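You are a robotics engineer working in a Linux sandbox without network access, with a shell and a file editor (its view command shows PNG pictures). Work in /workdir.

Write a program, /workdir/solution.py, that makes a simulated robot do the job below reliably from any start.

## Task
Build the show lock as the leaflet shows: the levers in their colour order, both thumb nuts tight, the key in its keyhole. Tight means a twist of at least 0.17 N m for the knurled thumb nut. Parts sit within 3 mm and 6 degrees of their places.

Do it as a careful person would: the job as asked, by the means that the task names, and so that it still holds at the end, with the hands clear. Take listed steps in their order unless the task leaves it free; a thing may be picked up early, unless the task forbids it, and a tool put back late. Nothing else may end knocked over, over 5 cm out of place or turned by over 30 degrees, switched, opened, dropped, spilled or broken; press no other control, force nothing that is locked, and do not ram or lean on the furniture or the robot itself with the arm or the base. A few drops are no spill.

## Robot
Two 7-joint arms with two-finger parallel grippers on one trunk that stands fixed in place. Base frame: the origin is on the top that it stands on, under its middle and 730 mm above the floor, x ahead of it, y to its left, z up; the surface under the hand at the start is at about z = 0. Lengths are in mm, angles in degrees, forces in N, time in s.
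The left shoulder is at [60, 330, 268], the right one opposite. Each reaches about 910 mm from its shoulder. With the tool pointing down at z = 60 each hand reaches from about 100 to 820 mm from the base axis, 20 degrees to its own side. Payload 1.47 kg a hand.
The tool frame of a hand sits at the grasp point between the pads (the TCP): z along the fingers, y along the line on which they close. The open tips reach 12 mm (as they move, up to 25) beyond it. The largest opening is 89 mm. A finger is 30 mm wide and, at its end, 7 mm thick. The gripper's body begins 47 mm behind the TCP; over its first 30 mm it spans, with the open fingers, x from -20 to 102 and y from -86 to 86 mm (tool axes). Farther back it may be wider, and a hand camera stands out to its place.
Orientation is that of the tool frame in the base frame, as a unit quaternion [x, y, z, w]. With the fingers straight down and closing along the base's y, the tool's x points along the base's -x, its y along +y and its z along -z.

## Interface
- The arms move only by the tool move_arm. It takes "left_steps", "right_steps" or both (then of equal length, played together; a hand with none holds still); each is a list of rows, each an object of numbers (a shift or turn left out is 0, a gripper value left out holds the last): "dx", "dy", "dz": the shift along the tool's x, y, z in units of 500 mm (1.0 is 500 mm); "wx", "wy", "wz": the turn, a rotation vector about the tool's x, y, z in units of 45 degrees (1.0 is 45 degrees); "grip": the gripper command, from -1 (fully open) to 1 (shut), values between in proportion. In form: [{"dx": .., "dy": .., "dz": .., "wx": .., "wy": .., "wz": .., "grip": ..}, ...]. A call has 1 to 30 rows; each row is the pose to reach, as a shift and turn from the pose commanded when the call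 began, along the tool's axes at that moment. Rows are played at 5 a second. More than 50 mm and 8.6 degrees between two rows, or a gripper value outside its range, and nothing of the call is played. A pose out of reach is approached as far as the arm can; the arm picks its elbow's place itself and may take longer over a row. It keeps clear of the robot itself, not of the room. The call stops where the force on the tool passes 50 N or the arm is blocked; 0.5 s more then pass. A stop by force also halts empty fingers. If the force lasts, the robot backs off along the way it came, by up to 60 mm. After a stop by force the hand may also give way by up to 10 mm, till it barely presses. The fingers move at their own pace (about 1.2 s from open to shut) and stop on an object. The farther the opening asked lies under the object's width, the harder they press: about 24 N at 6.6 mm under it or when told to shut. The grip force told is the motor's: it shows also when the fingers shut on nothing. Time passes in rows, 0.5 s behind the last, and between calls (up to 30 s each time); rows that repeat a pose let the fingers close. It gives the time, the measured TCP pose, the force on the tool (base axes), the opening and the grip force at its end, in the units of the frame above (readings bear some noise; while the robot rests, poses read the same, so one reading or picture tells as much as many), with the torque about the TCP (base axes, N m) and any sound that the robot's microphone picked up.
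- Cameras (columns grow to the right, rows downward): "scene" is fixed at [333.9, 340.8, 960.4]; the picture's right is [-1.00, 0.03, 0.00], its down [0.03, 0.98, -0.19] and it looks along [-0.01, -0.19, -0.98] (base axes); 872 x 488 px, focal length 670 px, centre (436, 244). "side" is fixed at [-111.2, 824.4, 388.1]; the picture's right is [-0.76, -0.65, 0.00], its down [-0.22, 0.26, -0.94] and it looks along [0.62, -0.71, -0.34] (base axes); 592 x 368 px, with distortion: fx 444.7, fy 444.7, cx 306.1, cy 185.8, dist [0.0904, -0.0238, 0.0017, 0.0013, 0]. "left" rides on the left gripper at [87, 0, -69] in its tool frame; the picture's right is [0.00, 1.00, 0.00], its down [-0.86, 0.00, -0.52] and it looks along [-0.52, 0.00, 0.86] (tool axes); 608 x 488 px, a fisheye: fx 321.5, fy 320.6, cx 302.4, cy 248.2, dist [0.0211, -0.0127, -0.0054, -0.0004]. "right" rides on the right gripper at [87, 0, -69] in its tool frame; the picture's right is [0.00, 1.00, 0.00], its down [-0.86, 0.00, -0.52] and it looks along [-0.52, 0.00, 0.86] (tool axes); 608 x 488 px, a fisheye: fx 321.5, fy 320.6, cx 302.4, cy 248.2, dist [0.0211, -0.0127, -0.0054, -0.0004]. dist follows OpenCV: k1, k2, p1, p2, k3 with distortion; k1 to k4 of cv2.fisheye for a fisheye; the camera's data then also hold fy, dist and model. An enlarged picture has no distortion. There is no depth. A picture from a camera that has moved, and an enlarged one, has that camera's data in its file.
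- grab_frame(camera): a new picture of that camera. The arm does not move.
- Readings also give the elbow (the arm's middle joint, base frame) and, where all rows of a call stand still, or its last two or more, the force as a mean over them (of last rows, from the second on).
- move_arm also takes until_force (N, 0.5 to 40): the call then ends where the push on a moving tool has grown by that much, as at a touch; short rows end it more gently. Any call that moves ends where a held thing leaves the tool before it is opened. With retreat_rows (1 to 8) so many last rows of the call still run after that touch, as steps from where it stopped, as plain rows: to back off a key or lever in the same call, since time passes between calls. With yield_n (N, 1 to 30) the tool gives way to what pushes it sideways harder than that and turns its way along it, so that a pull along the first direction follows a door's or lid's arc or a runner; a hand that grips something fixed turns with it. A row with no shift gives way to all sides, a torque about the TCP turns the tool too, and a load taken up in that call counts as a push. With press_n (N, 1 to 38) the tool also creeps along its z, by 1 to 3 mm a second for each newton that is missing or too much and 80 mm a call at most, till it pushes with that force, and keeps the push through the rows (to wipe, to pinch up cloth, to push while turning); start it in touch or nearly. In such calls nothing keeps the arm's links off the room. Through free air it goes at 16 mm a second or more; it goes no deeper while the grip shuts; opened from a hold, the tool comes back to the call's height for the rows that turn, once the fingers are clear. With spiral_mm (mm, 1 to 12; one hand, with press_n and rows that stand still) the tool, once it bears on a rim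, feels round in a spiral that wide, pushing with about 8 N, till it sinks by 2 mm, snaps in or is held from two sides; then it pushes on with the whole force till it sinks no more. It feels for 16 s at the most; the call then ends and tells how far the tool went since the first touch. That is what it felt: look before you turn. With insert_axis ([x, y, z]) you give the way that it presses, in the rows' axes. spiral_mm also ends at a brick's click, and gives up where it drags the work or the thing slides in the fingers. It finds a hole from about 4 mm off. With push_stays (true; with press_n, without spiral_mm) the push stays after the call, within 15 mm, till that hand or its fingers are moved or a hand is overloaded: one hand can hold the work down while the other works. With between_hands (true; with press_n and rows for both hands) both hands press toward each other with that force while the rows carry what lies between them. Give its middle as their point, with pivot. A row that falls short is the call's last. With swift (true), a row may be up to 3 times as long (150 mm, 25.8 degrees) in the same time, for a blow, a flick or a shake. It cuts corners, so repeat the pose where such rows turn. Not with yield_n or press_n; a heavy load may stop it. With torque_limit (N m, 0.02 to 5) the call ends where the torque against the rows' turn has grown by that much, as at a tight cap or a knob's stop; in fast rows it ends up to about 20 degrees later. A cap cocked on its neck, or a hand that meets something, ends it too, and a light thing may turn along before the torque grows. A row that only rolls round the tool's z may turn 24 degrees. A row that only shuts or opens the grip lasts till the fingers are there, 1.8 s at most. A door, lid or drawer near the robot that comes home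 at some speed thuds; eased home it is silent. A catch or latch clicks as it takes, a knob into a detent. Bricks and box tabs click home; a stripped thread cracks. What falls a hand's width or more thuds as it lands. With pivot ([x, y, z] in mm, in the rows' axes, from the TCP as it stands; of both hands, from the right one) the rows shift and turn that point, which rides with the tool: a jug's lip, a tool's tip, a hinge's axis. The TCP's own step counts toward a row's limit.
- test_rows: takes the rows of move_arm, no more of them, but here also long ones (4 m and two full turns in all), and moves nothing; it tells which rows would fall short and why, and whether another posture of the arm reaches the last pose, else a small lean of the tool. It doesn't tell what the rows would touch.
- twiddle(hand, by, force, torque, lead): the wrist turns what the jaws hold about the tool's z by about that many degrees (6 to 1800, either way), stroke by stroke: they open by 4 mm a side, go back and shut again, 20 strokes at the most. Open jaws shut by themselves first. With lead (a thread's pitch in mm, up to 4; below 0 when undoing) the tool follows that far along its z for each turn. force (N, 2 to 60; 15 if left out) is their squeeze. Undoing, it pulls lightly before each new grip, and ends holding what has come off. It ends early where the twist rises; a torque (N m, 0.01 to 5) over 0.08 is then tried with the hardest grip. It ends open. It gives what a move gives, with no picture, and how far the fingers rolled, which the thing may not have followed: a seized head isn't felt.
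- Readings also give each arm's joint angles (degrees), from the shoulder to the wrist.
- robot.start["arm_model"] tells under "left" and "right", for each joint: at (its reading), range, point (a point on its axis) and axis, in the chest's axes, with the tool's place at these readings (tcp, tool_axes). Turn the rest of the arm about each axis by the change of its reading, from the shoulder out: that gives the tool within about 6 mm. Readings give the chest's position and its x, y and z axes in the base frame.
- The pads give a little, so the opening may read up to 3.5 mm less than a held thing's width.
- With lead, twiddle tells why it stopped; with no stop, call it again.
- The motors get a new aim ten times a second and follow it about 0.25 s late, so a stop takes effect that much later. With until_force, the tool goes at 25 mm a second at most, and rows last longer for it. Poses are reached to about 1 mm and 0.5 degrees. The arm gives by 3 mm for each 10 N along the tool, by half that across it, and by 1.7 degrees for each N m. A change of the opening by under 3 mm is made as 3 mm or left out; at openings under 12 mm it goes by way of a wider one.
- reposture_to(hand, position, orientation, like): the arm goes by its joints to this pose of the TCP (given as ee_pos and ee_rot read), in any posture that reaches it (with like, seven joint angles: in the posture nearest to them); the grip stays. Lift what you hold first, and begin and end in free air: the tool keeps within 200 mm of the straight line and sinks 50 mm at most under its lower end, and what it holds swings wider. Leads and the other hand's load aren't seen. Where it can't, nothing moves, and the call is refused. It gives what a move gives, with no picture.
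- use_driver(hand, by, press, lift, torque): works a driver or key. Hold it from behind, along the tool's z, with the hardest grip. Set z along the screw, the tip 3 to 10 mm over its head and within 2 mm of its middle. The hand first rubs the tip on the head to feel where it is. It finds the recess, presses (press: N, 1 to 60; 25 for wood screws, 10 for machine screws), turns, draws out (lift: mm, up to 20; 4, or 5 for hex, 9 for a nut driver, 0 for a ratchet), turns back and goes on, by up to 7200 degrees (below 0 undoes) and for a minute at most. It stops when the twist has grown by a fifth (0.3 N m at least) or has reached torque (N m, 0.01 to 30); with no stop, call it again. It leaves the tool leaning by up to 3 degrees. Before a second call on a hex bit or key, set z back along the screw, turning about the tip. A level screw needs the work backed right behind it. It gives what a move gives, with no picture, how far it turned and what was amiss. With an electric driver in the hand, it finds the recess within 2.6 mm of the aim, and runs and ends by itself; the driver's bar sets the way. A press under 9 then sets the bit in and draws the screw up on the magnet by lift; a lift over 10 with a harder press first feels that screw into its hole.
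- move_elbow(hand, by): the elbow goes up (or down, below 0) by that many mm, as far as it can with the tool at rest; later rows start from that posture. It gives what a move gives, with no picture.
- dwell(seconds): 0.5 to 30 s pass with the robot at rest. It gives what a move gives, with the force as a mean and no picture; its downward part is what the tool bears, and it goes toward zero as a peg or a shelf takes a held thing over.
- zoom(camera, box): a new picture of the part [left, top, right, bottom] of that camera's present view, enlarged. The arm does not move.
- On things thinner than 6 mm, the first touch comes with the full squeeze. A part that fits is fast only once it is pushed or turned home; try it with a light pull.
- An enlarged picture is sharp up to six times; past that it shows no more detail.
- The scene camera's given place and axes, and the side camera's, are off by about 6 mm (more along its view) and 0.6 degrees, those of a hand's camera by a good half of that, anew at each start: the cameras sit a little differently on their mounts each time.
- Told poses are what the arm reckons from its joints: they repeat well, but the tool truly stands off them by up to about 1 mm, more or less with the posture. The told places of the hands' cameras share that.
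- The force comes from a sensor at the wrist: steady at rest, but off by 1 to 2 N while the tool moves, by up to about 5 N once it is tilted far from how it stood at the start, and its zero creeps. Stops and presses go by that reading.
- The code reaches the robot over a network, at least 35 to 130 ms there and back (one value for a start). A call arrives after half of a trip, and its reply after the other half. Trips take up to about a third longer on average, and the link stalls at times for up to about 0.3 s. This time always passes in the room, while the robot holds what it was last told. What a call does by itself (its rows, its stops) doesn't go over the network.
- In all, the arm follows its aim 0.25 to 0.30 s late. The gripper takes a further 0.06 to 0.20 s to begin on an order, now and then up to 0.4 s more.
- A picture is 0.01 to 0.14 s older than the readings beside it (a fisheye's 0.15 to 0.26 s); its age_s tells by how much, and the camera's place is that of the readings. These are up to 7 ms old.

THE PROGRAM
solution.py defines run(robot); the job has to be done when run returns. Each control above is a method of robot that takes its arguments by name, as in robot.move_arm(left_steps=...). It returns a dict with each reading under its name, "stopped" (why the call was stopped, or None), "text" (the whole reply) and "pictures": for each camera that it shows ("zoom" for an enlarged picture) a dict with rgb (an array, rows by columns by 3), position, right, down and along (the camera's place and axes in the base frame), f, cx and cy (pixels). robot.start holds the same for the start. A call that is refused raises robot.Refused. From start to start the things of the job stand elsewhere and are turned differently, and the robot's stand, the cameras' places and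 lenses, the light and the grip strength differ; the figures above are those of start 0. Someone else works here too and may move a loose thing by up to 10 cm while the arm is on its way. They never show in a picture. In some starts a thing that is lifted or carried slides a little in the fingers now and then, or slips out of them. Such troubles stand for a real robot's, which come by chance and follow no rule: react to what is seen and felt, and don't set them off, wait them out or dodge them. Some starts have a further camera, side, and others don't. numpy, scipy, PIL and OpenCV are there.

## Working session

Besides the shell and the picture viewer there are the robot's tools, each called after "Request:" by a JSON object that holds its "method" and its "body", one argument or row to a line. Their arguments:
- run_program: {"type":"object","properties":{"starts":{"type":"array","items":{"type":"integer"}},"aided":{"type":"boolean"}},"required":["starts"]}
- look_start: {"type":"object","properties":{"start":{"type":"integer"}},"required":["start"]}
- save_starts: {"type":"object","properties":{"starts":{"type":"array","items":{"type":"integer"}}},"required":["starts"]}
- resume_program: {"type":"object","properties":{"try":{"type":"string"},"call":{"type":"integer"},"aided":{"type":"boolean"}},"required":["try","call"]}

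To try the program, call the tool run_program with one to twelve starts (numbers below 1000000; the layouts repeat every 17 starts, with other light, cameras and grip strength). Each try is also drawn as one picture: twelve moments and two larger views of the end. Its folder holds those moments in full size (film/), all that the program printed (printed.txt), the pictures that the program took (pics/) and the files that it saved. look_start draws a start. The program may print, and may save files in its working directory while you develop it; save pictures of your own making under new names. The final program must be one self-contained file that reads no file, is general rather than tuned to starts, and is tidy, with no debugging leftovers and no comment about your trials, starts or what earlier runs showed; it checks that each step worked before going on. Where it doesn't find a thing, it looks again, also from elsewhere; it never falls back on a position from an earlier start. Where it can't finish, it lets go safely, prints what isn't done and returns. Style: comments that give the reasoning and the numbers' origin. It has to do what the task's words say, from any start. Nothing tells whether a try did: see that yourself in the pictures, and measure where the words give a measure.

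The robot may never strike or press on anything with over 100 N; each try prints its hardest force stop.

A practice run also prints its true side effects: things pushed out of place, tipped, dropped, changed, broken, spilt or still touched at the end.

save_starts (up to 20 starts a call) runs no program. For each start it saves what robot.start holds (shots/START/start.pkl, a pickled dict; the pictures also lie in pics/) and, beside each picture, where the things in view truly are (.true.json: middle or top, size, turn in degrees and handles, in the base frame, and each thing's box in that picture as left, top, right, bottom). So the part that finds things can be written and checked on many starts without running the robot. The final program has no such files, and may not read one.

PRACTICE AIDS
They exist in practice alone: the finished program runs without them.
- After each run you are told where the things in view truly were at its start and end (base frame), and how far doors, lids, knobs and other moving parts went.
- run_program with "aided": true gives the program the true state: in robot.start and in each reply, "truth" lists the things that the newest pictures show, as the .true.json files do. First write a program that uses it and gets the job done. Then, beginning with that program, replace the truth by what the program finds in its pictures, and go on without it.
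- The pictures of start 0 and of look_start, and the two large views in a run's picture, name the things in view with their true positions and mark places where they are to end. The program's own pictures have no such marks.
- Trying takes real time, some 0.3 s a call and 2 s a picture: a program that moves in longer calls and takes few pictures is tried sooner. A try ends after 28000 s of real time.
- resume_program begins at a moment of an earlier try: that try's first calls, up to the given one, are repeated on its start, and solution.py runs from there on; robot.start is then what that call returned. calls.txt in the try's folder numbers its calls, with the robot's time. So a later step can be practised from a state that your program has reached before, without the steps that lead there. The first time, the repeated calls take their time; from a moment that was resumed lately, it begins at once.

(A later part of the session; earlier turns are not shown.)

```bash
cd /workdir && wc -l src/*.py && cat dev/build.sh && cat src/70_build.py
```

```text
    32 src/00_head.py
    62 src/10_geometry.py
   182 src/20_shapes.py
    74 src/25_parts.py
   186 src/30_vision.py
    34 src/35_colour.py
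   293 src/40_arm.py
   148 src/45_job.py
   213 src/50_table.py
   369 src/60_bench.py
   216 src/65_plan.py
   418 src/70_build.py
  2227 total
#!/bin/bash
cd /workdir; cat src/*.py > solution.py
for a in "$@"; do cat dev/$a.py >> solution.py; done
python3 -m py_compile solution.py && rm -rf __pycache__ && wc -l solution.py
# ---------------------------------------------------------------------------------------
# Building
# ---------------------------------------------------------------------------------------

TWIST = 0.2    # N m; a little more than the 0.17 asked for
ATTEMPTS = 30  # for each part; fewer if the same thing keeps going wrong


def misplacement(part, T):
    """How far (mm, degrees) a pose in the case is from the part's place."""
    centre = part.shape.centre
    spin = wrap(yaw_of(T) - yaw_of(part.seat), part.period) if part.period else 0
    return np.linalg.norm(apply(T, centre) - apply(part.seat, centre)), np.hypot(spin, lean_of(T))


def in_place(part, T):
    """The task allows 3 mm and 6 degrees; a quarter of that is left for errors of measuring."""
    distance, turn = misplacement(part, T)
    return distance < 2.25 and turn < 4.5 and lean_of(T) < 3


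def on_its_way(part, T):
    """Whether a part at this pose in the case can be got home without lifting it again."""
    if part.shape is LATCH:
        return (np.abs(between(part.seat @ pose(8), T)) < (10, 2.5, 2.5, 8, 5, 5)).all()
    if part.shape is NUT:
        return lean_of(T) < 10 and (np.abs((T - part.seat)[:3, 3]) < (2.5, 2.5, 16)).all()
    if part.shape is KEY:
        # Its bit is hidden, but it cannot have got down unless that was the right way round.
        return lean_of(T) < 10 and (np.abs((T - part.seat)[:3, 3]) < (8, 8, 5)).all()
    if part.shape is LEVER:
        return (np.abs(between(part.seat @ pose(-21), T @ pose(-21))) < (2, 2, 1.5, 5, 5, 12)).all()
    return in_place(part, T)


class Builder(Planner):
    # --- handling

    def check_grip(self, arm, part, grip):
        # The pads give, so the opening may read up to 3.5 mm less than the width.
        if not max(grip.width - 4.5, 1) < arm.gap < grip.width + 2.5:
            raise Trouble(f"the fingers do not hold the {part.name} as they should")

    def reach_down(self, arm, part, T):
        arm.move(T @ pose(z=-50))
        if arm.feel(T @ pose(z=-6), stride=5) > 3:
            raise Trouble(f"the fingers met something above the {part.name}")
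        arm.settle(T)

    def come_to(self, part, plan):
        """Hovers by the part and measures it; False if the plan no longer holds."""
        arm, planned = plan.arm, part.pose
        self.use(arm)
        arm.set_gap(plan.gap)
        arm.travel(hover(planned @ plan.grip.pose))
        arm.rest()
        if not self.look_at_loose(arm, part):
            part.pose = None
            return False
        T = part.pose @ plan.grip.pose
        part.failed.append(T)
        return np.abs(between(planned, part.pose)).max() < 12 and self.can_work(arm, part, T, plan.gap)

    def take(self, part, plan):
        arm, grip, T = plan.arm, plan.grip, part.pose @ plan.grip.pose
        part.fumbles += 1
        self.reach_down(arm, part, T)
        tips = apply(T, hand_points(grip.width))[:, 2].min() - part.shape.lowest(part.pose)
        if part.shape in (LEVER, KEY) and -1 < tips < 2:
            # So thin a part leaves no margin for the arm's own error: the tips feel for its bed.
            arm.set_gap(grip.width + SNUG)
            arm.feel(raised(arm.pose, -1.5 - tips), force=3, stride=0.7)
        arm.set_gap(0)
        held = grip._replace(pose=inv(part.pose) @ arm.pose)
        self.check_grip(arm, part, held)
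        # A pinch may hide the part, but to be set down elsewhere it need not be measured.
        with suppress(*[Trouble] * (plan.target is None)):
            held = self.look_at_held(arm, part, held, lifted=False)
        self.held, part.last_seen, part.pose = held, apply(part.pose, part.shape.centre), None
        off, up, away = lift(part, arm.pose)
        arm.run(arm.line(off, 6) + arm.line(up, start=off) + arm.line(away, start=up))
        self.check_grip(arm, part, self.held)
        part.failed.pop()
        part.fumbles = 0

    def drag(self, part, goals):
        """Draws a part along under the shut fingers, whose rubber holds better than its bed."""
        for goal in goals:
            if plan := self.plan_drag(part, goal):
                break
        else:
            part.pose = None
            raise Trouble(f"no arm can get at the {part.name}")
        arm, shift, part.fumbles = plan.arm, goal @ inv(part.pose), 0
        if self.come_to(part, plan):
            T = part.pose @ plan.grip.pose
            part.last_seen, part.pose = apply(goal, part.shape.centre), None
            arm.move(T @ pose(z=-50))
            arm.feel(T @ pose(z=2), stride=5)
            arm.play([arm.pose] * 3 + arm.line(shift @ arm.pose, 4), np.inf, press_n=4)
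            self.withdraw(arm)

    def slide_case(self):
        """Gets the case away from the left foot, close to which neither arm works well."""
        plan, shift = self.plan_slide()
        if plan:
            arm = plan.arm
            arm.set_gap(plan.gap)
            arm.travel(hover(self.case.pose @ plan.grip.pose))
            arm.rest()
            self.measure_case(arm.look())
            self.reach_down(arm, self.case, self.case.pose @ plan.grip.pose)
            arm.set_gap(0)
            self.check_grip(arm, self.case, plan.grip)
            hold, self.case_slid = inv(arm.pose) @ self.case.pose, True
            # It slides at about 11 N.
            arm.feel(pose(*shift) @ arm.pose, force=22, stride=4)
            self.note(self.case, arm.pose @ hold)
            arm.set_gap(plan.gap)
            self.withdraw(arm)
            arm.rest()
            self.measure_case(arm.look())
        self.case_slid = True

    def withdraw(self, arm):
        clear = arm.pose @ pose(z=-30)
        arm.run(arm.line(clear, 10) + arm.line(hover(arm.pose), start=clear))

    def let_go(self, arm):
        arm.set_gap(self.held.width + SNUG)
        self.held = None
        self.withdraw(arm)

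    def put_down(self, arm, part):
        T, resting = self.free_place(arm, part)
        tool = T @ self.held.pose
        arm.travel(hover(tool))
        arm.move(raised(tool, 30))
        arm.feel(raised(tool, -1.5), stride=3)
        self.note(part, resting)
        self.let_go(arm)

    def measure(self, arm, part, slack):
        """Measures part and case from one spot, so that the camera's errors cancel.

        Low in the case less of the part shows, so there a change within slack counts as none.
        """
        arm.rest()
        self.check_grip(arm, part, self.held)
        seen, corners = self.look_at_held(arm, part, self.held), part.shape.corners
        if np.abs(apply(self.held.pose @ inv(seen.pose), corners) - corners).max() > slack:
            self.held = seen
        slide = between(self.ending.grip.pose, self.held.pose)
        if part is not self.key and (np.abs(slide[[0, 2]]).max() > 4.5 or abs(slide[4]) > 8):
            raise Trouble(f"the {part.name} has slid too far in the fingers")
        self.measure_case(arm.look(), [(part.shape, arm.pose @ inv(self.held.pose))])

    def insert(self, arm, part, target):
        """Lowers the held part into the case until it is down at its place."""
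        def tool(height):
            return self.case.pose @ raised(target, height) @ self.held.pose

        def height():
            return (arm.pose - tool(0))[2, 3]

        above = part.entry - target[2, 3]
        arm.travel(tool(max(above + 45, CARRY - 20 - tool(0)[2, 3])))
        self.measure(arm, part, 0)
        arm.move(tool(above + 15))
        arm.feel(tool(above), stride=4)
        # Fingers that reach below a lever must stop short of the next; it drops the rest.
        end = max(-1.5, 0.5 - apply(self.held.pose, hand_points(self.held.width))[:, 2].min())
        down = max(0, end) + part.snag / 2 + 0.3
        if part.shape is NUT:
            # It slips 5 mm onto its stud before the thread begins.
            end, down = STUD_TOP - 8 - target[2, 3], STUD_TOP - 2 - target[2, 3]
        # Bevels need a firmer push, but that would turn a long part in the fingers.
        push = 10 if part.shape.radius < 25 else 4
        part.failed.append(tool(0))
        # The camera looks along the tool's x, and so judges that direction worst.
        for attempt, (dx, dy) in enumerate(((0, 0), (0, 0), (1, 0), (-1, 0), (0, 1), (0, -1))):
            self.measure(arm, part, 0.3 if attempt else 1.0)
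            arm.settle(pose(*tool(0)[:3, :2] @ (dx, dy)) @ tool(above))
            for force in (4, push, push):
                before = height()
                arm.feel(raised(arm.pose, end - before), force)
                if not end + 2.5 < height() < before - 0.5:
                    break
            if height() < down:
                part.failed.pop()
                return self.check_grip(arm, part, self.held)
            arm.move(raised(arm.pose, above - height()), 8)
        raise Trouble(f"the {part.name} does not go in")

    def push_latch(self, arm, part):
        """Slides the latch home with the edge of the shut fingers."""
        start, home = (self.case.pose @ part.seat @ pushing(self.ending.grip, out)
                       for out in (LATCH_OUT + 5, 0))
        arm.set_gap(0)
        arm.travel(hover(start))
        self.reach_down(arm, part, start)
        arm.feel(home, force=8)
        part.pose = part.seat
        arm.move(start, 10)
        self.withdraw(arm)

    def comb(self, arm, part):
        """Lines up all the levers on the pivot, by closing the fingers to just over their width."""
        def tool():
            T = self.case.pose @ part.seat @ self.ending.grip.pose
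            return raised(T, FLOOR + 3.5 + tip_reach(31) - T[2, 3])

        # 39 mm is all that fits beside the latch. It takes in levers up to 5 degrees out.
        arm.set_gap(39)
        arm.travel(hover(tool()))
        arm.rest()
        self.measure_case(arm.look())
        arm.settle(raised(tool(), RIM - FLOOR))
        arm.feel(raised(arm.pose, FLOOR - RIM), force=3)
        arm.set_gap(31.5)
        arm.set_gap(37)
        part.pose = part.seat
        self.withdraw(arm)

    def straddle(self, arm, part):
        """Gets the fingers round a seated part, unless they still are; it is not lifted again."""
        if not self.held:
            arm.set_gap(self.ending.grip.width + 1.5 * SLACK)
            arm.travel(hover(self.where(part) @ self.ending.grip.pose))
            arm.rest()
            self.measure_case(arm.look())
            self.reach_down(arm, part, self.where(part) @ self.ending.grip.pose)
        self.held = None

    def steady(self, arm, part):
        """Just let go, the key rocks and may stay leaning toward its bit.

        Fingers that stand 0.7 mm clear of its bow bring it to rest upright.
        """
        part.pose = part.seat
        self.straddle(arm, part)
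        arm.set_gap(31)
        arm.set_gap(27)
        arm.call("dwell", seconds=1.5)
        arm.set_gap(36)
        self.withdraw(arm)

    def tighten(self, arm, part):
        """Runs the nut down its stud, some six turns, until the wrist feels the twist."""
        def twiddle(by, torque):
            return arm.call("twiddle", hand=arm.side, by=by, torque=torque, lead=1.0)["stopped"]

        self.straddle(arm, part)
        for _ in range(6):
            if stopped := twiddle(1800, TWIST):
                break
        if not any(words in (stopped or "") for words in ("torque asked", "too hard")):
            raise Trouble(f"the nut did not get tight ({stopped})")
        # The wrist's reading chatters by about as much as is asked for. One more stroke, up to
        # twice the twist or until the pads slip on the knurl, leaves no doubt.
        twiddle(150, 2 * TWIST)
        self.withdraw(arm)

    # --- the steps of the leaflet

    def bring(self, part):
        """Takes the part into the case, or at least to a better place on the table."""
        if part.pose is None:
            self.find(part)
        T = inv(self.case.pose) @ part.pose
        if self.ending and on_its_way(part, T):
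            if part.shape is LEVER and misplacement(part, T)[1] > 5:
                return self.drag(part, [self.case.pose @ part.seat])
            part.pose, part.seated = T, True
            return self.use(self.ending.arm)
        try:
            plan = self.plan(part) if part.fumbles < 3 else None
        except OutOfReach:
            if self.case_slid or any(p.shape is COVER for p in self.done):
                raise
            return self.slide_case()
        if plan is None:
            return self.drag(part, self.ways_out(part))
        if not self.come_to(part, plan):
            return
        self.take(part, plan)
        if plan.target is None:
            return self.put_down(plan.arm, part)
        self.insert(plan.arm, part, plan.target)
        part.pose, part.seated = plan.target, True
        if part.shape not in (NUT, KEY):
            self.let_go(plan.arm)

    def inspect(self, part):
        """Where the part is in the case, if it can be seen. Bad news has to be seen twice."""
        arm, seen = self.active, None
        arm.rest()
        for _ in chain([None], self.look_round(apply(self.where(part), part.shape.centre), 200)):
            self.measure_case(arm.look())
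            found = self.look_at_seated(arm, part)
            if found is not None and (in_place(part, found) or seen is not None):
                return found
            seen = seen if found is None else found
        return seen

    def install(self, part):
        """One attempt at a part; True once it is seen to be in its place."""
        if not part.seated:
            self.bring(part)
        if not part.seated:
            return False
        if part.shape is LATCH:
            self.push_latch(self.active, part)
        if part.shape is NUT:
            self.tighten(self.active, part)
        if part.shape is KEY:
            self.steady(self.active, part)
        # The last lever hides the others, which may have been turned a little meanwhile.
        if part.shape is LEVER and (part is self.levers[-1] or misplacement(part, part.pose)[1] > 2):
            self.comb(self.active, part)
        seen = self.inspect(part)
        if seen is not None and in_place(part, seen):
            part.pose = seen
            return True
        part.last_seen = apply(self.where(part), part.shape.centre)
        if seen is None or part.shape not in (NUT, KEY):
            part.pose, part.seated = None, False
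        raise Trouble(f"the {part.name} is not to be seen in its place")

    def back_off(self, part):
        """Gets the hand up, whatever has happened. It only opens if that drops nothing."""
        arm = self.active
        arm.call("dwell", seconds=1.0)
        if self.held and arm.gap < 1:
            part.last_seen = apply(arm.pose @ inv(self.held.pose), part.shape.centre)
            self.held, part.pose, part.seated = None, None, False
        if not self.held and arm.readings[arm.side + "_grip_force"] > 1:
            arm.set_gap(arm.gap + SNUG)
        # Close to the robot's own body, a leaning hand may only get out along its fingers.
        for back in (0, 40):
            T = arm.pose @ pose(z=-back)
            with suppress(Trouble):
                if arm.pose[2, 3] < CARRY - 20:
                    arm.run(arm.line(T, 15) + arm.line(raised(T, CARRY - T[2, 3]), 15, T))

    def recover(self, part):
        """Ends with the case found and the hands empty."""
        self.back_off(part)
        if self.case_lost:
            self.find_case()
        if self.held:
            self.put_down(self.active, part)

    def persist(self, action, part):
        """Tries until the action succeeds, starting afresh after any trouble."""
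        self.current, troubles, troubled = part, Counter(), False
        for _ in range(ATTEMPTS):
            try:
                if troubled:
                    self.recover(part)
                troubled = False
                if action(part):
                    return
            except Trouble as trouble:
                troubled = True
                troubles[str(trouble)] += 1
                if troubles[str(trouble)] > ATTEMPTS / 5:
                    raise
                print(f"Another attempt is needed: {trouble}.")
        raise Trouble(f"{ATTEMPTS} attempts at the {part.name} have failed")

    def get_bearings(self, case):
        if case.pose is None:
            self.survey([case], 1)
        if case.pose is None:
            raise Trouble("the case is nowhere to be seen")
        self.use(self.left)
        self.survey([self.block, *self.parts[:-1]], 6)
        # The empty case shows the most edges, so the other camera is calibrated now as well.
        self.use(self.right)
        return True

    def make_room(self, case):
        # With its middle nearer than this, the case's nearest places are at the arms' limits.
        if not self.case_slid and np.linalg.norm(case.pose[:2, 3] - self.left.shoulder[:2]) < 230:
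            self.slide_case()
        return True

    def assemble(self):
        for part in self.parts:
            if part not in self.done:
                self.persist(self.install, part)
                self.done.append(part)

    def stand_down(self):
        """Sets down whatever is still held, if need be just where it is, and clears the hands."""
        arm = self.active
        with suppress(Trouble):
            self.recover(self.current)
        with suppress(Trouble):
            if self.held:
                arm.feel(raised(arm.pose, -arm.pose[2, 3]), stride=5)
                self.let_go(arm)
        with suppress(Trouble):
            self.park(self.active)


def run(robot):
    builder = Builder(robot)
    try:
        builder.persist(builder.get_bearings, builder.case)
        builder.persist(builder.make_room, builder.case)
        builder.assemble()
        print("The lock is built.")
    except Trouble as trouble:
        missing = ", ".join(part.name for part in builder.parts if part not in builder.done)
        print(f"Giving up: {trouble}. Not done: {missing}.")
    builder.stand_down()
```

```bash
cd /workdir && cat src/60_bench.py
```

```text
# ---------------------------------------------------------------------------------------
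# Finding things
# ---------------------------------------------------------------------------------------

# Spots that the left camera looks down on, with the wrist's twist. The first six cover the
# table; the others show it again from other sides.
LOOKOUTS = [(300, 180, 135), (270, 400, 135), (470, 370, 135), (470, 140, 135), (430, -70, 90),
            (250, -40, 135), (250, 130, -120), (350, -120, -90), (430, 120, -120),
            (420, 330, -120), (290, 340, -120), (330, 230, 90)]
SURE = 0.68    # wrong shapes and wrong turns score under 0.6, right ones over 0.75
LIKELY = 0.55  # enough for a thing that is expected just there


class Bench:
    """Knows where everything is, and looks again when it does not."""

    def __init__(self, robot):
        readings = dict(robot.start)
        # The arms' feet, and the camera's post between them.
        self.map = TableMap([(robot.start["arm_model"][side]["point"][0][:2], 62)
                             for side in ("left", "right")] + [((0, 0), 52)])
        self.arms = [Arm(robot, side, readings, self.map) for side in ("left", "right")]
        self.left, self.right = self.arms
        self.active = self.right
        # The case can be held by a wall, above the latch and between the other parts.
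        self.case = Part("case", CASE, "black", (7000, 19000), grips=[
            *grips(30, -44.5, RIM - 11, 3, [0, 180]), *grips(-25, -44.5, RIM - 11, 3, [0, 180]),
            *grips(-10, 44.5, RIM - 11, 3, [0, 180]), *grips(-62.5, -3, RIM - 11, 3, [90, 270])])
        self.block = Part("key's block", BLOCK, "wood", (1200, 3800))
        self.parts = parts_in_order()
        self.key, self.levers = self.parts[-1], [p for p in self.parts if p.shape is LEVER]
        self.ribs = {}
        self.held = None    # the grip on the part in the active hand
        self.ending = None  # how that part is to go in
        self.case_lost = self.case_slid = False
        self.current, self.done = self.case, []
        self.chance = np.random.default_rng(0)

    # --- what is known

    def where(self, part):
        return self.case.pose @ part.pose if part.seated else part.pose

    def things(self, but=None):
        """Shapes and poses of all that is known."""
        return [(p.shape, self.where(p)) for p in [self.case, self.block, *self.parts]
                if p is not but and p.pose is not None]

    def hiders(self, but=None):
        """Those that hide what is behind them; the cover is clear."""
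        return [(shape, T) for shape, T in self.things(but) if shape is not COVER]

    def ribs_and_things(self, but=None):
        return self.things(but) + [(RIB, T) for T in self.ribs.values()]

    def surroundings(self, but=None):
        """Those that are not part of the lock."""
        return [(shape, T) for shape, T in self.ribs_and_things(but)
                if np.linalg.norm((T - self.case.pose)[:2, 3]) > 70]

    def note(self, part, T):
        if part.flips and T[2, 2] < -0.5:
            T = T @ pose(z=2 * part.shape.centre[2], pitch=180)
        part.pose, part.last_seen = T, apply(T, part.shape.centre)
        if part.shape is LEVER and abs(T[2, 3] - 18) < 1 and lean_of(T) < 2:
            self.ribs.setdefault(part, raised(T, -T[2, 3]))

    # --- the arms

    def park(self, arm):
        if arm is self.left:
            # Its shoulder bulges to one side; swung round, it lets the right hand near its foot.
            arm.retire(55, swung=True)
        else:
            arm.retire(-25)

    def use(self, arm):
        """One arm works at a time; the other waits off to its side."""
        if arm is not self.active:
            self.park(self.active)
            self.active = arm
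        if not self.held:
            arm.unwind()
        if not arm.calibrated and self.case.pose is not None:
            self.calibrate(arm)

    def calibrate(self, arm):
        """Finds the camera's true place: only from there does the case seem to keep still."""
        told, seen = [], []
        # Were the case always in mid-picture, its turn could not be told from the camera's.
        for twist, dx, dy in ((140, 50, 0), (70, 0, 50), (0, 50, -50), (-70, 0, -50), (-140, 50, 50)):
            spots = [(self.case.pose[:3, 3] + [side * dx, side * dy, 30], 250, twist, tilt)
                     for tilt, side in ((-10, 1), (-10, -1), (-28, 1), (10, -1))]
            if any(arm.aim(*spot) for spot in spots):
                view = arm.look_closely(apply(self.case.pose, CASE.corners), 14)
                start = search(CASE, view, [self.case.pose @ pose(yaw=a) for a in (-2, 0, 2)], 20)[0]
                found = self.fit_case(view.nearer_and_farther(CASE, start, range(-14, 15, 2)), view,
                                      (20, 20, 20, 2, 2, 5))
                if found.score > SURE:
                    told.append(view.told)
                    seen.append(inv(view.pose) @ found.pose)

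        def misfit(v):
            # A degree counts as 2 mm. The last terms: the case stands on the table, and the
            # camera is within some 4 mm and 0.4 degrees of its told place.
            fix, case = step(v[:6]), self.case.pose @ step(v[6:])
            return np.concatenate([between(case, T @ fix @ S) * [1, 1, 1, 2, 2, 2]
                                   for T, S in zip(told, seen)]
                                  + [[0.3 * case[2, 3]], 0.04 * v[:3], 0.4 * v[3:6]])

        while len(told) >= 3:
            solved = least_squares(misfit, np.zeros(12))
            errors = np.abs(solved.fun[:6 * len(told)])
            if errors.max() < 1.2:
                arm.fix, arm.calibrated = step(solved.x[:6]), True
                return self.note(self.case, self.case.pose @ step(solved.x[6:]))
            del told[errors.argmax() // 6], seen[errors.argmax() // 6]
        raise self.lose_case(f"the {arm.side} camera could not be calibrated on the case")

    # --- searching

    def scan(self, arm, wanted):
        """Looks for the wanted things, upright, from where the arm is."""
        view = arm.look()
        if arm.calibrated:
            self.map.add(view)
        for part in wanted:
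            for spot in patches(view, part):
                taken = any(np.linalg.norm(apply(T, shape.centre)[:2] - spot[:2]) < 14
                            for shape, T in self.things() if shape not in (CASE, COVER))
                if part.pose is None and not taken:
                    close = arm.look_closely(spot[None], 1.25 * part.shape.radius + 10)
                    found = recognise(part, close, spot)
                    if found.score > SURE:
                        self.note(part, found.pose)

    def tour(self, lookouts):
        """Takes the left camera over one spot after another."""
        for x, y, twist in lookouts:
            self.use(self.left)
            if self.left.aim(np.array([x, y, 0.0]), 380, twist, -28):
                yield

    def look_round(self, point, distance, apart_from=None):
        """Takes the camera to one side of the point after another, never twice to the same spot."""
        arm = self.active
        for twist in sorted((130, 50, 0, -50, -130), key=lambda t: abs(t - arm.polar(arm.pose)[3])):
            twist += self.chance.uniform(-15, 15)
            tilts = (-20, 0, -35, 20) if apart_from is None else (-5, -20, 20)
            if any(arm.aim(point, distance, twist, tilt, apart_from) for tilt in tilts):
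                yield

    def survey(self, wanted, at_least):
        for n, _ in enumerate(self.tour(LOOKOUTS), 1):
            self.scan(self.left, [p for p in wanted if p.pose is None])
            if n >= at_least and all(p.pose is not None for p in wanted):
                break
        for shape, T in self.ribs_and_things():
            self.map.explain(shape, T)

    def find(self, part):
        """Looks for a thing that is not where it was: first about there, then everywhere."""
        part.pose = None
        if part is self.key and self.find_key_in_block():
            return
        last = np.r_[LOOKOUTS[0][:2], 0] if part.last_seen is None else part.last_seen * [1, 1, 0]
        lookouts = sorted(LOOKOUTS, key=lambda spot: np.linalg.norm(spot[:2] - last[:2]))
        for n, _ in enumerate(chain(self.look_round(last, 300), self.tour(lookouts))):
            if self.hunt(part, last, thorough=n > 0):
                return self.review_neighbours(part)
        raise Trouble(f"the {part.name} is nowhere to be seen")

    def hunt(self, part, last, thorough):
        """Looks for a part that may have fallen, from where the arm is."""
        arm, wide = self.active, self.active.look()
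        self.review_case(wide)
        known, guesses = self.ribs_and_things(part), []
        lookalikes = [(p.shape, self.where(p)) for p in self.parts
                      if p.colour == part.colour and p.pose is not None]
        spots, mat = patches(wide, part, lookalikes, fallen=True), mat_colour(wide.image)
        # The case's board can pass for copper or brass, so patches on it get a turn of their own.
        spots = sorted(spots, key=lambda spot: np.linalg.norm(spot - last))
        on_case = CASE.contains(apply(inv(self.case.pose), np.reshape(spots, (-1, 3))) * [1, 1, 0] + UP)
        spots = [*islice(compress(spots, ~on_case), 3), *islice(compress(spots, on_case), 2)]
        if part.shape in (COVER, KEY) and np.linalg.norm(last - self.case.pose[:3, 3]) < 90:
            # If these drop into their places, the one's colour is lost and the other stands on end.
            T = self.case.pose @ part.seat
            view = arm.look_closely(apply(T, part.shape.corners), 10)
            shape = view.model(part.shape, T)
            starts = search(shape, view, [T @ pose(yaw=a) for a in range(-12, 13, 3)], 8, 3)
            guesses.append((best_fit(shape, starts, [view], [5] * 6, 2.5, self.hiders(part)), view))
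            spots.append(apply(T, part.shape.centre))
        elif thorough and part.shape is not LEVER and np.linalg.norm(arm.pose[:2, 3] - last[:2]) < 200:
            # On another part of its own colour it makes no patch.
            spots.append(last + [0, 0, FLOOR])
        for spot in spots:
            view = heed_colour(arm.look_closely(spot[None], 1.6 * part.shape.radius + 14), part, mat, spot)
            found = recognise_fallen(part, view, spot, known, level=True)
            if found.score < SURE + 0.1 and thorough and np.linalg.norm(spot - last) < 120:
                found = max(found, recognise_fallen(part, view, spot, known, level=False),
                            key=lambda f: f.score)
            guesses.append((found, view))
        return any(found.score > LIKELY and self.confirm(part, found.pose, view, mat)
                   for found, view in sorted(guesses, key=lambda guess: -guess[0].score))

    def confirm(self, part, T, first, mat):
        """One picture tells the ray on which a part lies, a second from aside how far along."""
        arm, shape, centre = self.active, part.shape, apply(T, part.shape.centre)
        if any(p is not part and p.shape is shape and p.pose is not None and shape is not LEVER
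               and np.linalg.norm(apply(self.where(p), shape.centre) - centre) < 12 for p in self.parts):
            return False
        # Turned over about its length, a part may look much the same.
        over = pose(*shape.centre, *((180, 0, 0) if shape is KEY else (0, 0, 180))) @ pose(*-shape.centre)
        starts = [U for V in (T, T @ over) for U in first.nearer_and_farther(shape, V, range(-24, 25, 3))]
        for _ in islice(self.look_round(centre, 200, first.eye), 3):
            second = arm.look_closely(np.vstack([apply(U, shape.corners) for U in starts]), 5)
            options = [first, heed_colour(second, part, mat, centre)], [9] * 6, 2.5, self.hiders(part)
            T, score = best_fit(shape.whole, starts, *options)
            # A flat thing tipped one way looks much as if tipped the other; most lie at rest.
            at_rest = fit(shape.whole, shape.laid(T, shape.settles(-T[2, :3])), *options)
            if at_rest.score > score - 0.05:
                T, score = at_rest
            # A shape that has only latched on to the edges of another thing is sunk in that thing.
            core = apply(T, shape.whole.points - 1.5 * shape.whole.outward)
            sunk = max(other.contains(apply(inv(U), core)).mean() for other, U in self.things(part))
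            if score > SURE and sunk < 0.25:
                self.note(part, shape.settled(T))
                self.review_case(arm.look())
                return True
        return False

    def lose_case(self, why):
        self.case_lost = True
        return Trouble(why)

    def find_case(self):
        """With parts in it the case's colour is no guide, but it cannot have gone far."""
        arm, (x, y), yaw = self.active, self.case.pose[:2, 3], yaw_of(self.case.pose)
        for _ in self.look_round(np.array([x, y, 0]), 340):
            view, starts = arm.look(), []
            for dx, dy in product((-75, 0, 75), repeat=2):
                poses = [pose(x + dx, y + dy, 0, yaw + a) for a in np.arange(-80, 81, 2.5)]
                starts += search(CASE, view, poses, 40, 2)
            found = max((self.fit_case([T], view, (9, 9, 5, 0.5, 0.5, 5)) for T in starts),
                        key=lambda f: f.score)
            if found.score > SURE:
                self.case_lost = False
                return self.note(self.case, found.pose)
        raise Trouble("the case is nowhere to be seen")

    def find_key_in_block(self):
        """That is where it waits, and where it falls back to if it slips early."""
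        for _ in range(2):
            if self.block.pose is None:
                self.find(self.block)
            for _ in islice(self.look_round(apply(self.block.pose, KEY.centre), 230), 3):
                if self.look_at_key(self.active):
                    return True
            if self.look_at_loose(self.active, self.block):
                return False
            self.block.pose = None
        return False

    # --- measuring

    def look_at_key(self, arm):
        """Measures the key in its block, which shows its turn better than it does itself."""
        corners = np.vstack([BLOCK.corners, apply(KEY_IN_BLOCK, KEY.corners)])
        view = arm.look_closely(apply(self.block.pose, corners), 8)
        if not self.measure_loose(self.block, view):
            return False
        T = self.block.pose @ KEY_IN_BLOCK
        found = fit(view.model(KEY, T), T, [view], (1, 1, 1, 2, 2, 5), 2.5, self.hiders(self.key))
        if found.score > LIKELY:
            self.note(self.key, T)
        return found.score > LIKELY

    def look_at_loose(self, arm, part):
        """Measures a loose part from close by; False if it has gone."""
        if part is self.key and self.block.pose is not None and np.allclose(
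                part.pose, self.block.pose @ KEY_IN_BLOCK):
            return self.look_at_key(arm)
        return self.measure_loose(part, arm.look_closely(apply(part.pose, part.shape.corners), 10))

    def measure_loose(self, part, view):
        T, shape = part.pose, view.model(part.shape, part.pose)
        middle = pose(*apply(T, shape.centre))
        turned = [middle @ pose(yaw=a) @ inv(middle) @ T for a in (-3, 0, 3)]
        found = best_fit(shape, [T] + search(shape, view, turned, 8, 2), [view],
                         lying_freedom(part.shape), 2.5, self.hiders(part))
        if found.score > LIKELY + 0.05:
            self.note(part, found.pose)
        return found.score > LIKELY + 0.05

    def fit_case(self, starts, view, freedom, held=()):
        # The cover's own edges would be taken for those of the walls below it.
        contents = [(p.shape, starts[0] @ p.pose) for p in self.parts if p.seated]
        return best_fit(CASE, starts, [view], freedom, 2, contents + list(held))

    def review_case(self, view):
        """Whatever falls on the case or is dragged over it may shift it."""
        if angle(view.pose[:3, 2], self.case.pose[:3, 3] - view.eye) < 30:
            with suppress(Trouble):
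                self.measure_case(view)

    def review_neighbours(self, part):
        """The same goes for loose parts. One that is not seen may only be hidden."""
        for other in self.parts:
            T = other.pose
            near = T is not None and np.linalg.norm(other.last_seen - part.last_seen) < 70
            if near and other is not part and not other.seated:
                if not self.look_at_loose(self.active, other):
                    other.pose = None
                    self.scan(self.active, [other])
                    other.pose = T if other.pose is None else other.pose

    def measure_case(self, view, held=()):
        freedom = 3, 3, 0.15, 0.1, 0.1, 2
        T = pose(*self.case.pose[:2, 3], 0, yaw_of(self.case.pose))
        found = self.fit_case([T], view, freedom, held)
        if found.score < SURE:
            starts = search(CASE, view, [T @ pose(yaw=a) for a in range(-8, 9, 2)], 15, 3)
            found = self.fit_case([found.pose] + starts, view, freedom, held)
        if found.score < LIKELY:
            raise self.lose_case("the case is not where it was")
        self.case_lost = False
        self.note(self.case, found.pose)

    def look_at_seated(self, arm, part):
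        """The part's pose in the case, or None if it is not about where it is expected."""
        T = self.where(part)
        view = arm.look_closely(apply(T, part.shape.corners), 8)
        shape = view.model(part.shape, T)
        # A nut can only be higher or lower on its stud, and the key can only lean in the cover.
        freedom = {NUT: (0.3, 0.3, 4, 0.5, 0.5, 1), KEY: (0.3, 0.3, 0.1, 3, 3, 3)}.get(
            part.shape, (2, 2, 0.5, 0.5, 0.5, 3))
        leans, pivot = ((0, 2, 4, 6), pose(z=RIM - FLOOR)) if part is self.key else ((0,), None)
        options = [view], freedom, 2, self.hiders(part), pivot
        found = best_fit(shape, [T @ pose(roll=lean) for lean in leans], *options)
        if found.score < SURE:
            starts = search(shape, view, [T @ pose(yaw=a) for a in range(-12, 13, 3)], 8, 3)
            found = best_fit(shape, [found.pose] + starts, *options)
        return inv(self.case.pose) @ found.pose if found.score > LIKELY else None

    def look_at_held(self, arm, part, grip, lifted=True):
        """The grip as it really is; the pads fix three of its six freedoms.

        One picture hardly tells x from z. Before the lift z is known, as the part still lies
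        there; after it, what changes is that the part sinks or swings.
        """
        T = arm.pose @ inv(grip.pose)
        # The taller it is, the farther its foot can swing.
        view = arm.look_closely(apply(T, part.shape.corners), 6 + part.shape.high[2] / 10)
        shape, pads = view.model(part.shape, T), grip.pose @ pose(z=tip_reach(grip.width) - 6)
        spin = 6 if part.shape.radius < 20 or part.shape is COVER else 0.7
        freedom = (0.2, 0.4, 2, 0.5, 1.5, spin) if lifted else (2, 0.5, 0.3, 0.7, 0.5, spin)
        options = dict(others=self.hiders(part), axes=pads)
        found = fit(shape, T, [view], freedom, 2, **options)
        if found.score < SURE or np.abs(between(T @ pads, found.pose @ pads))[:3].max() > 1.5:
            slides = product((-3, 0, 3), (0, 3, 6) if lifted else (0,), (-20, -10, 0, 10, 20))
            slid = [T @ pads @ pose(x, 0, z, pitch=pitch) @ inv(pads) for x, z, pitch in slides]
            other = best_fit(shape, slid, [view], (1, 0.5, 5 if lifted else 0.3, 0.5, 8, spin),
                             **options)
            found = other if other.score > found.score + 0.08 else found
        if found.score < 0.45:
            raise Trouble(f"the {part.name} is not in the fingers as it should be")
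        return grip._replace(pose=inv(found.pose) @ arm.pose)
```

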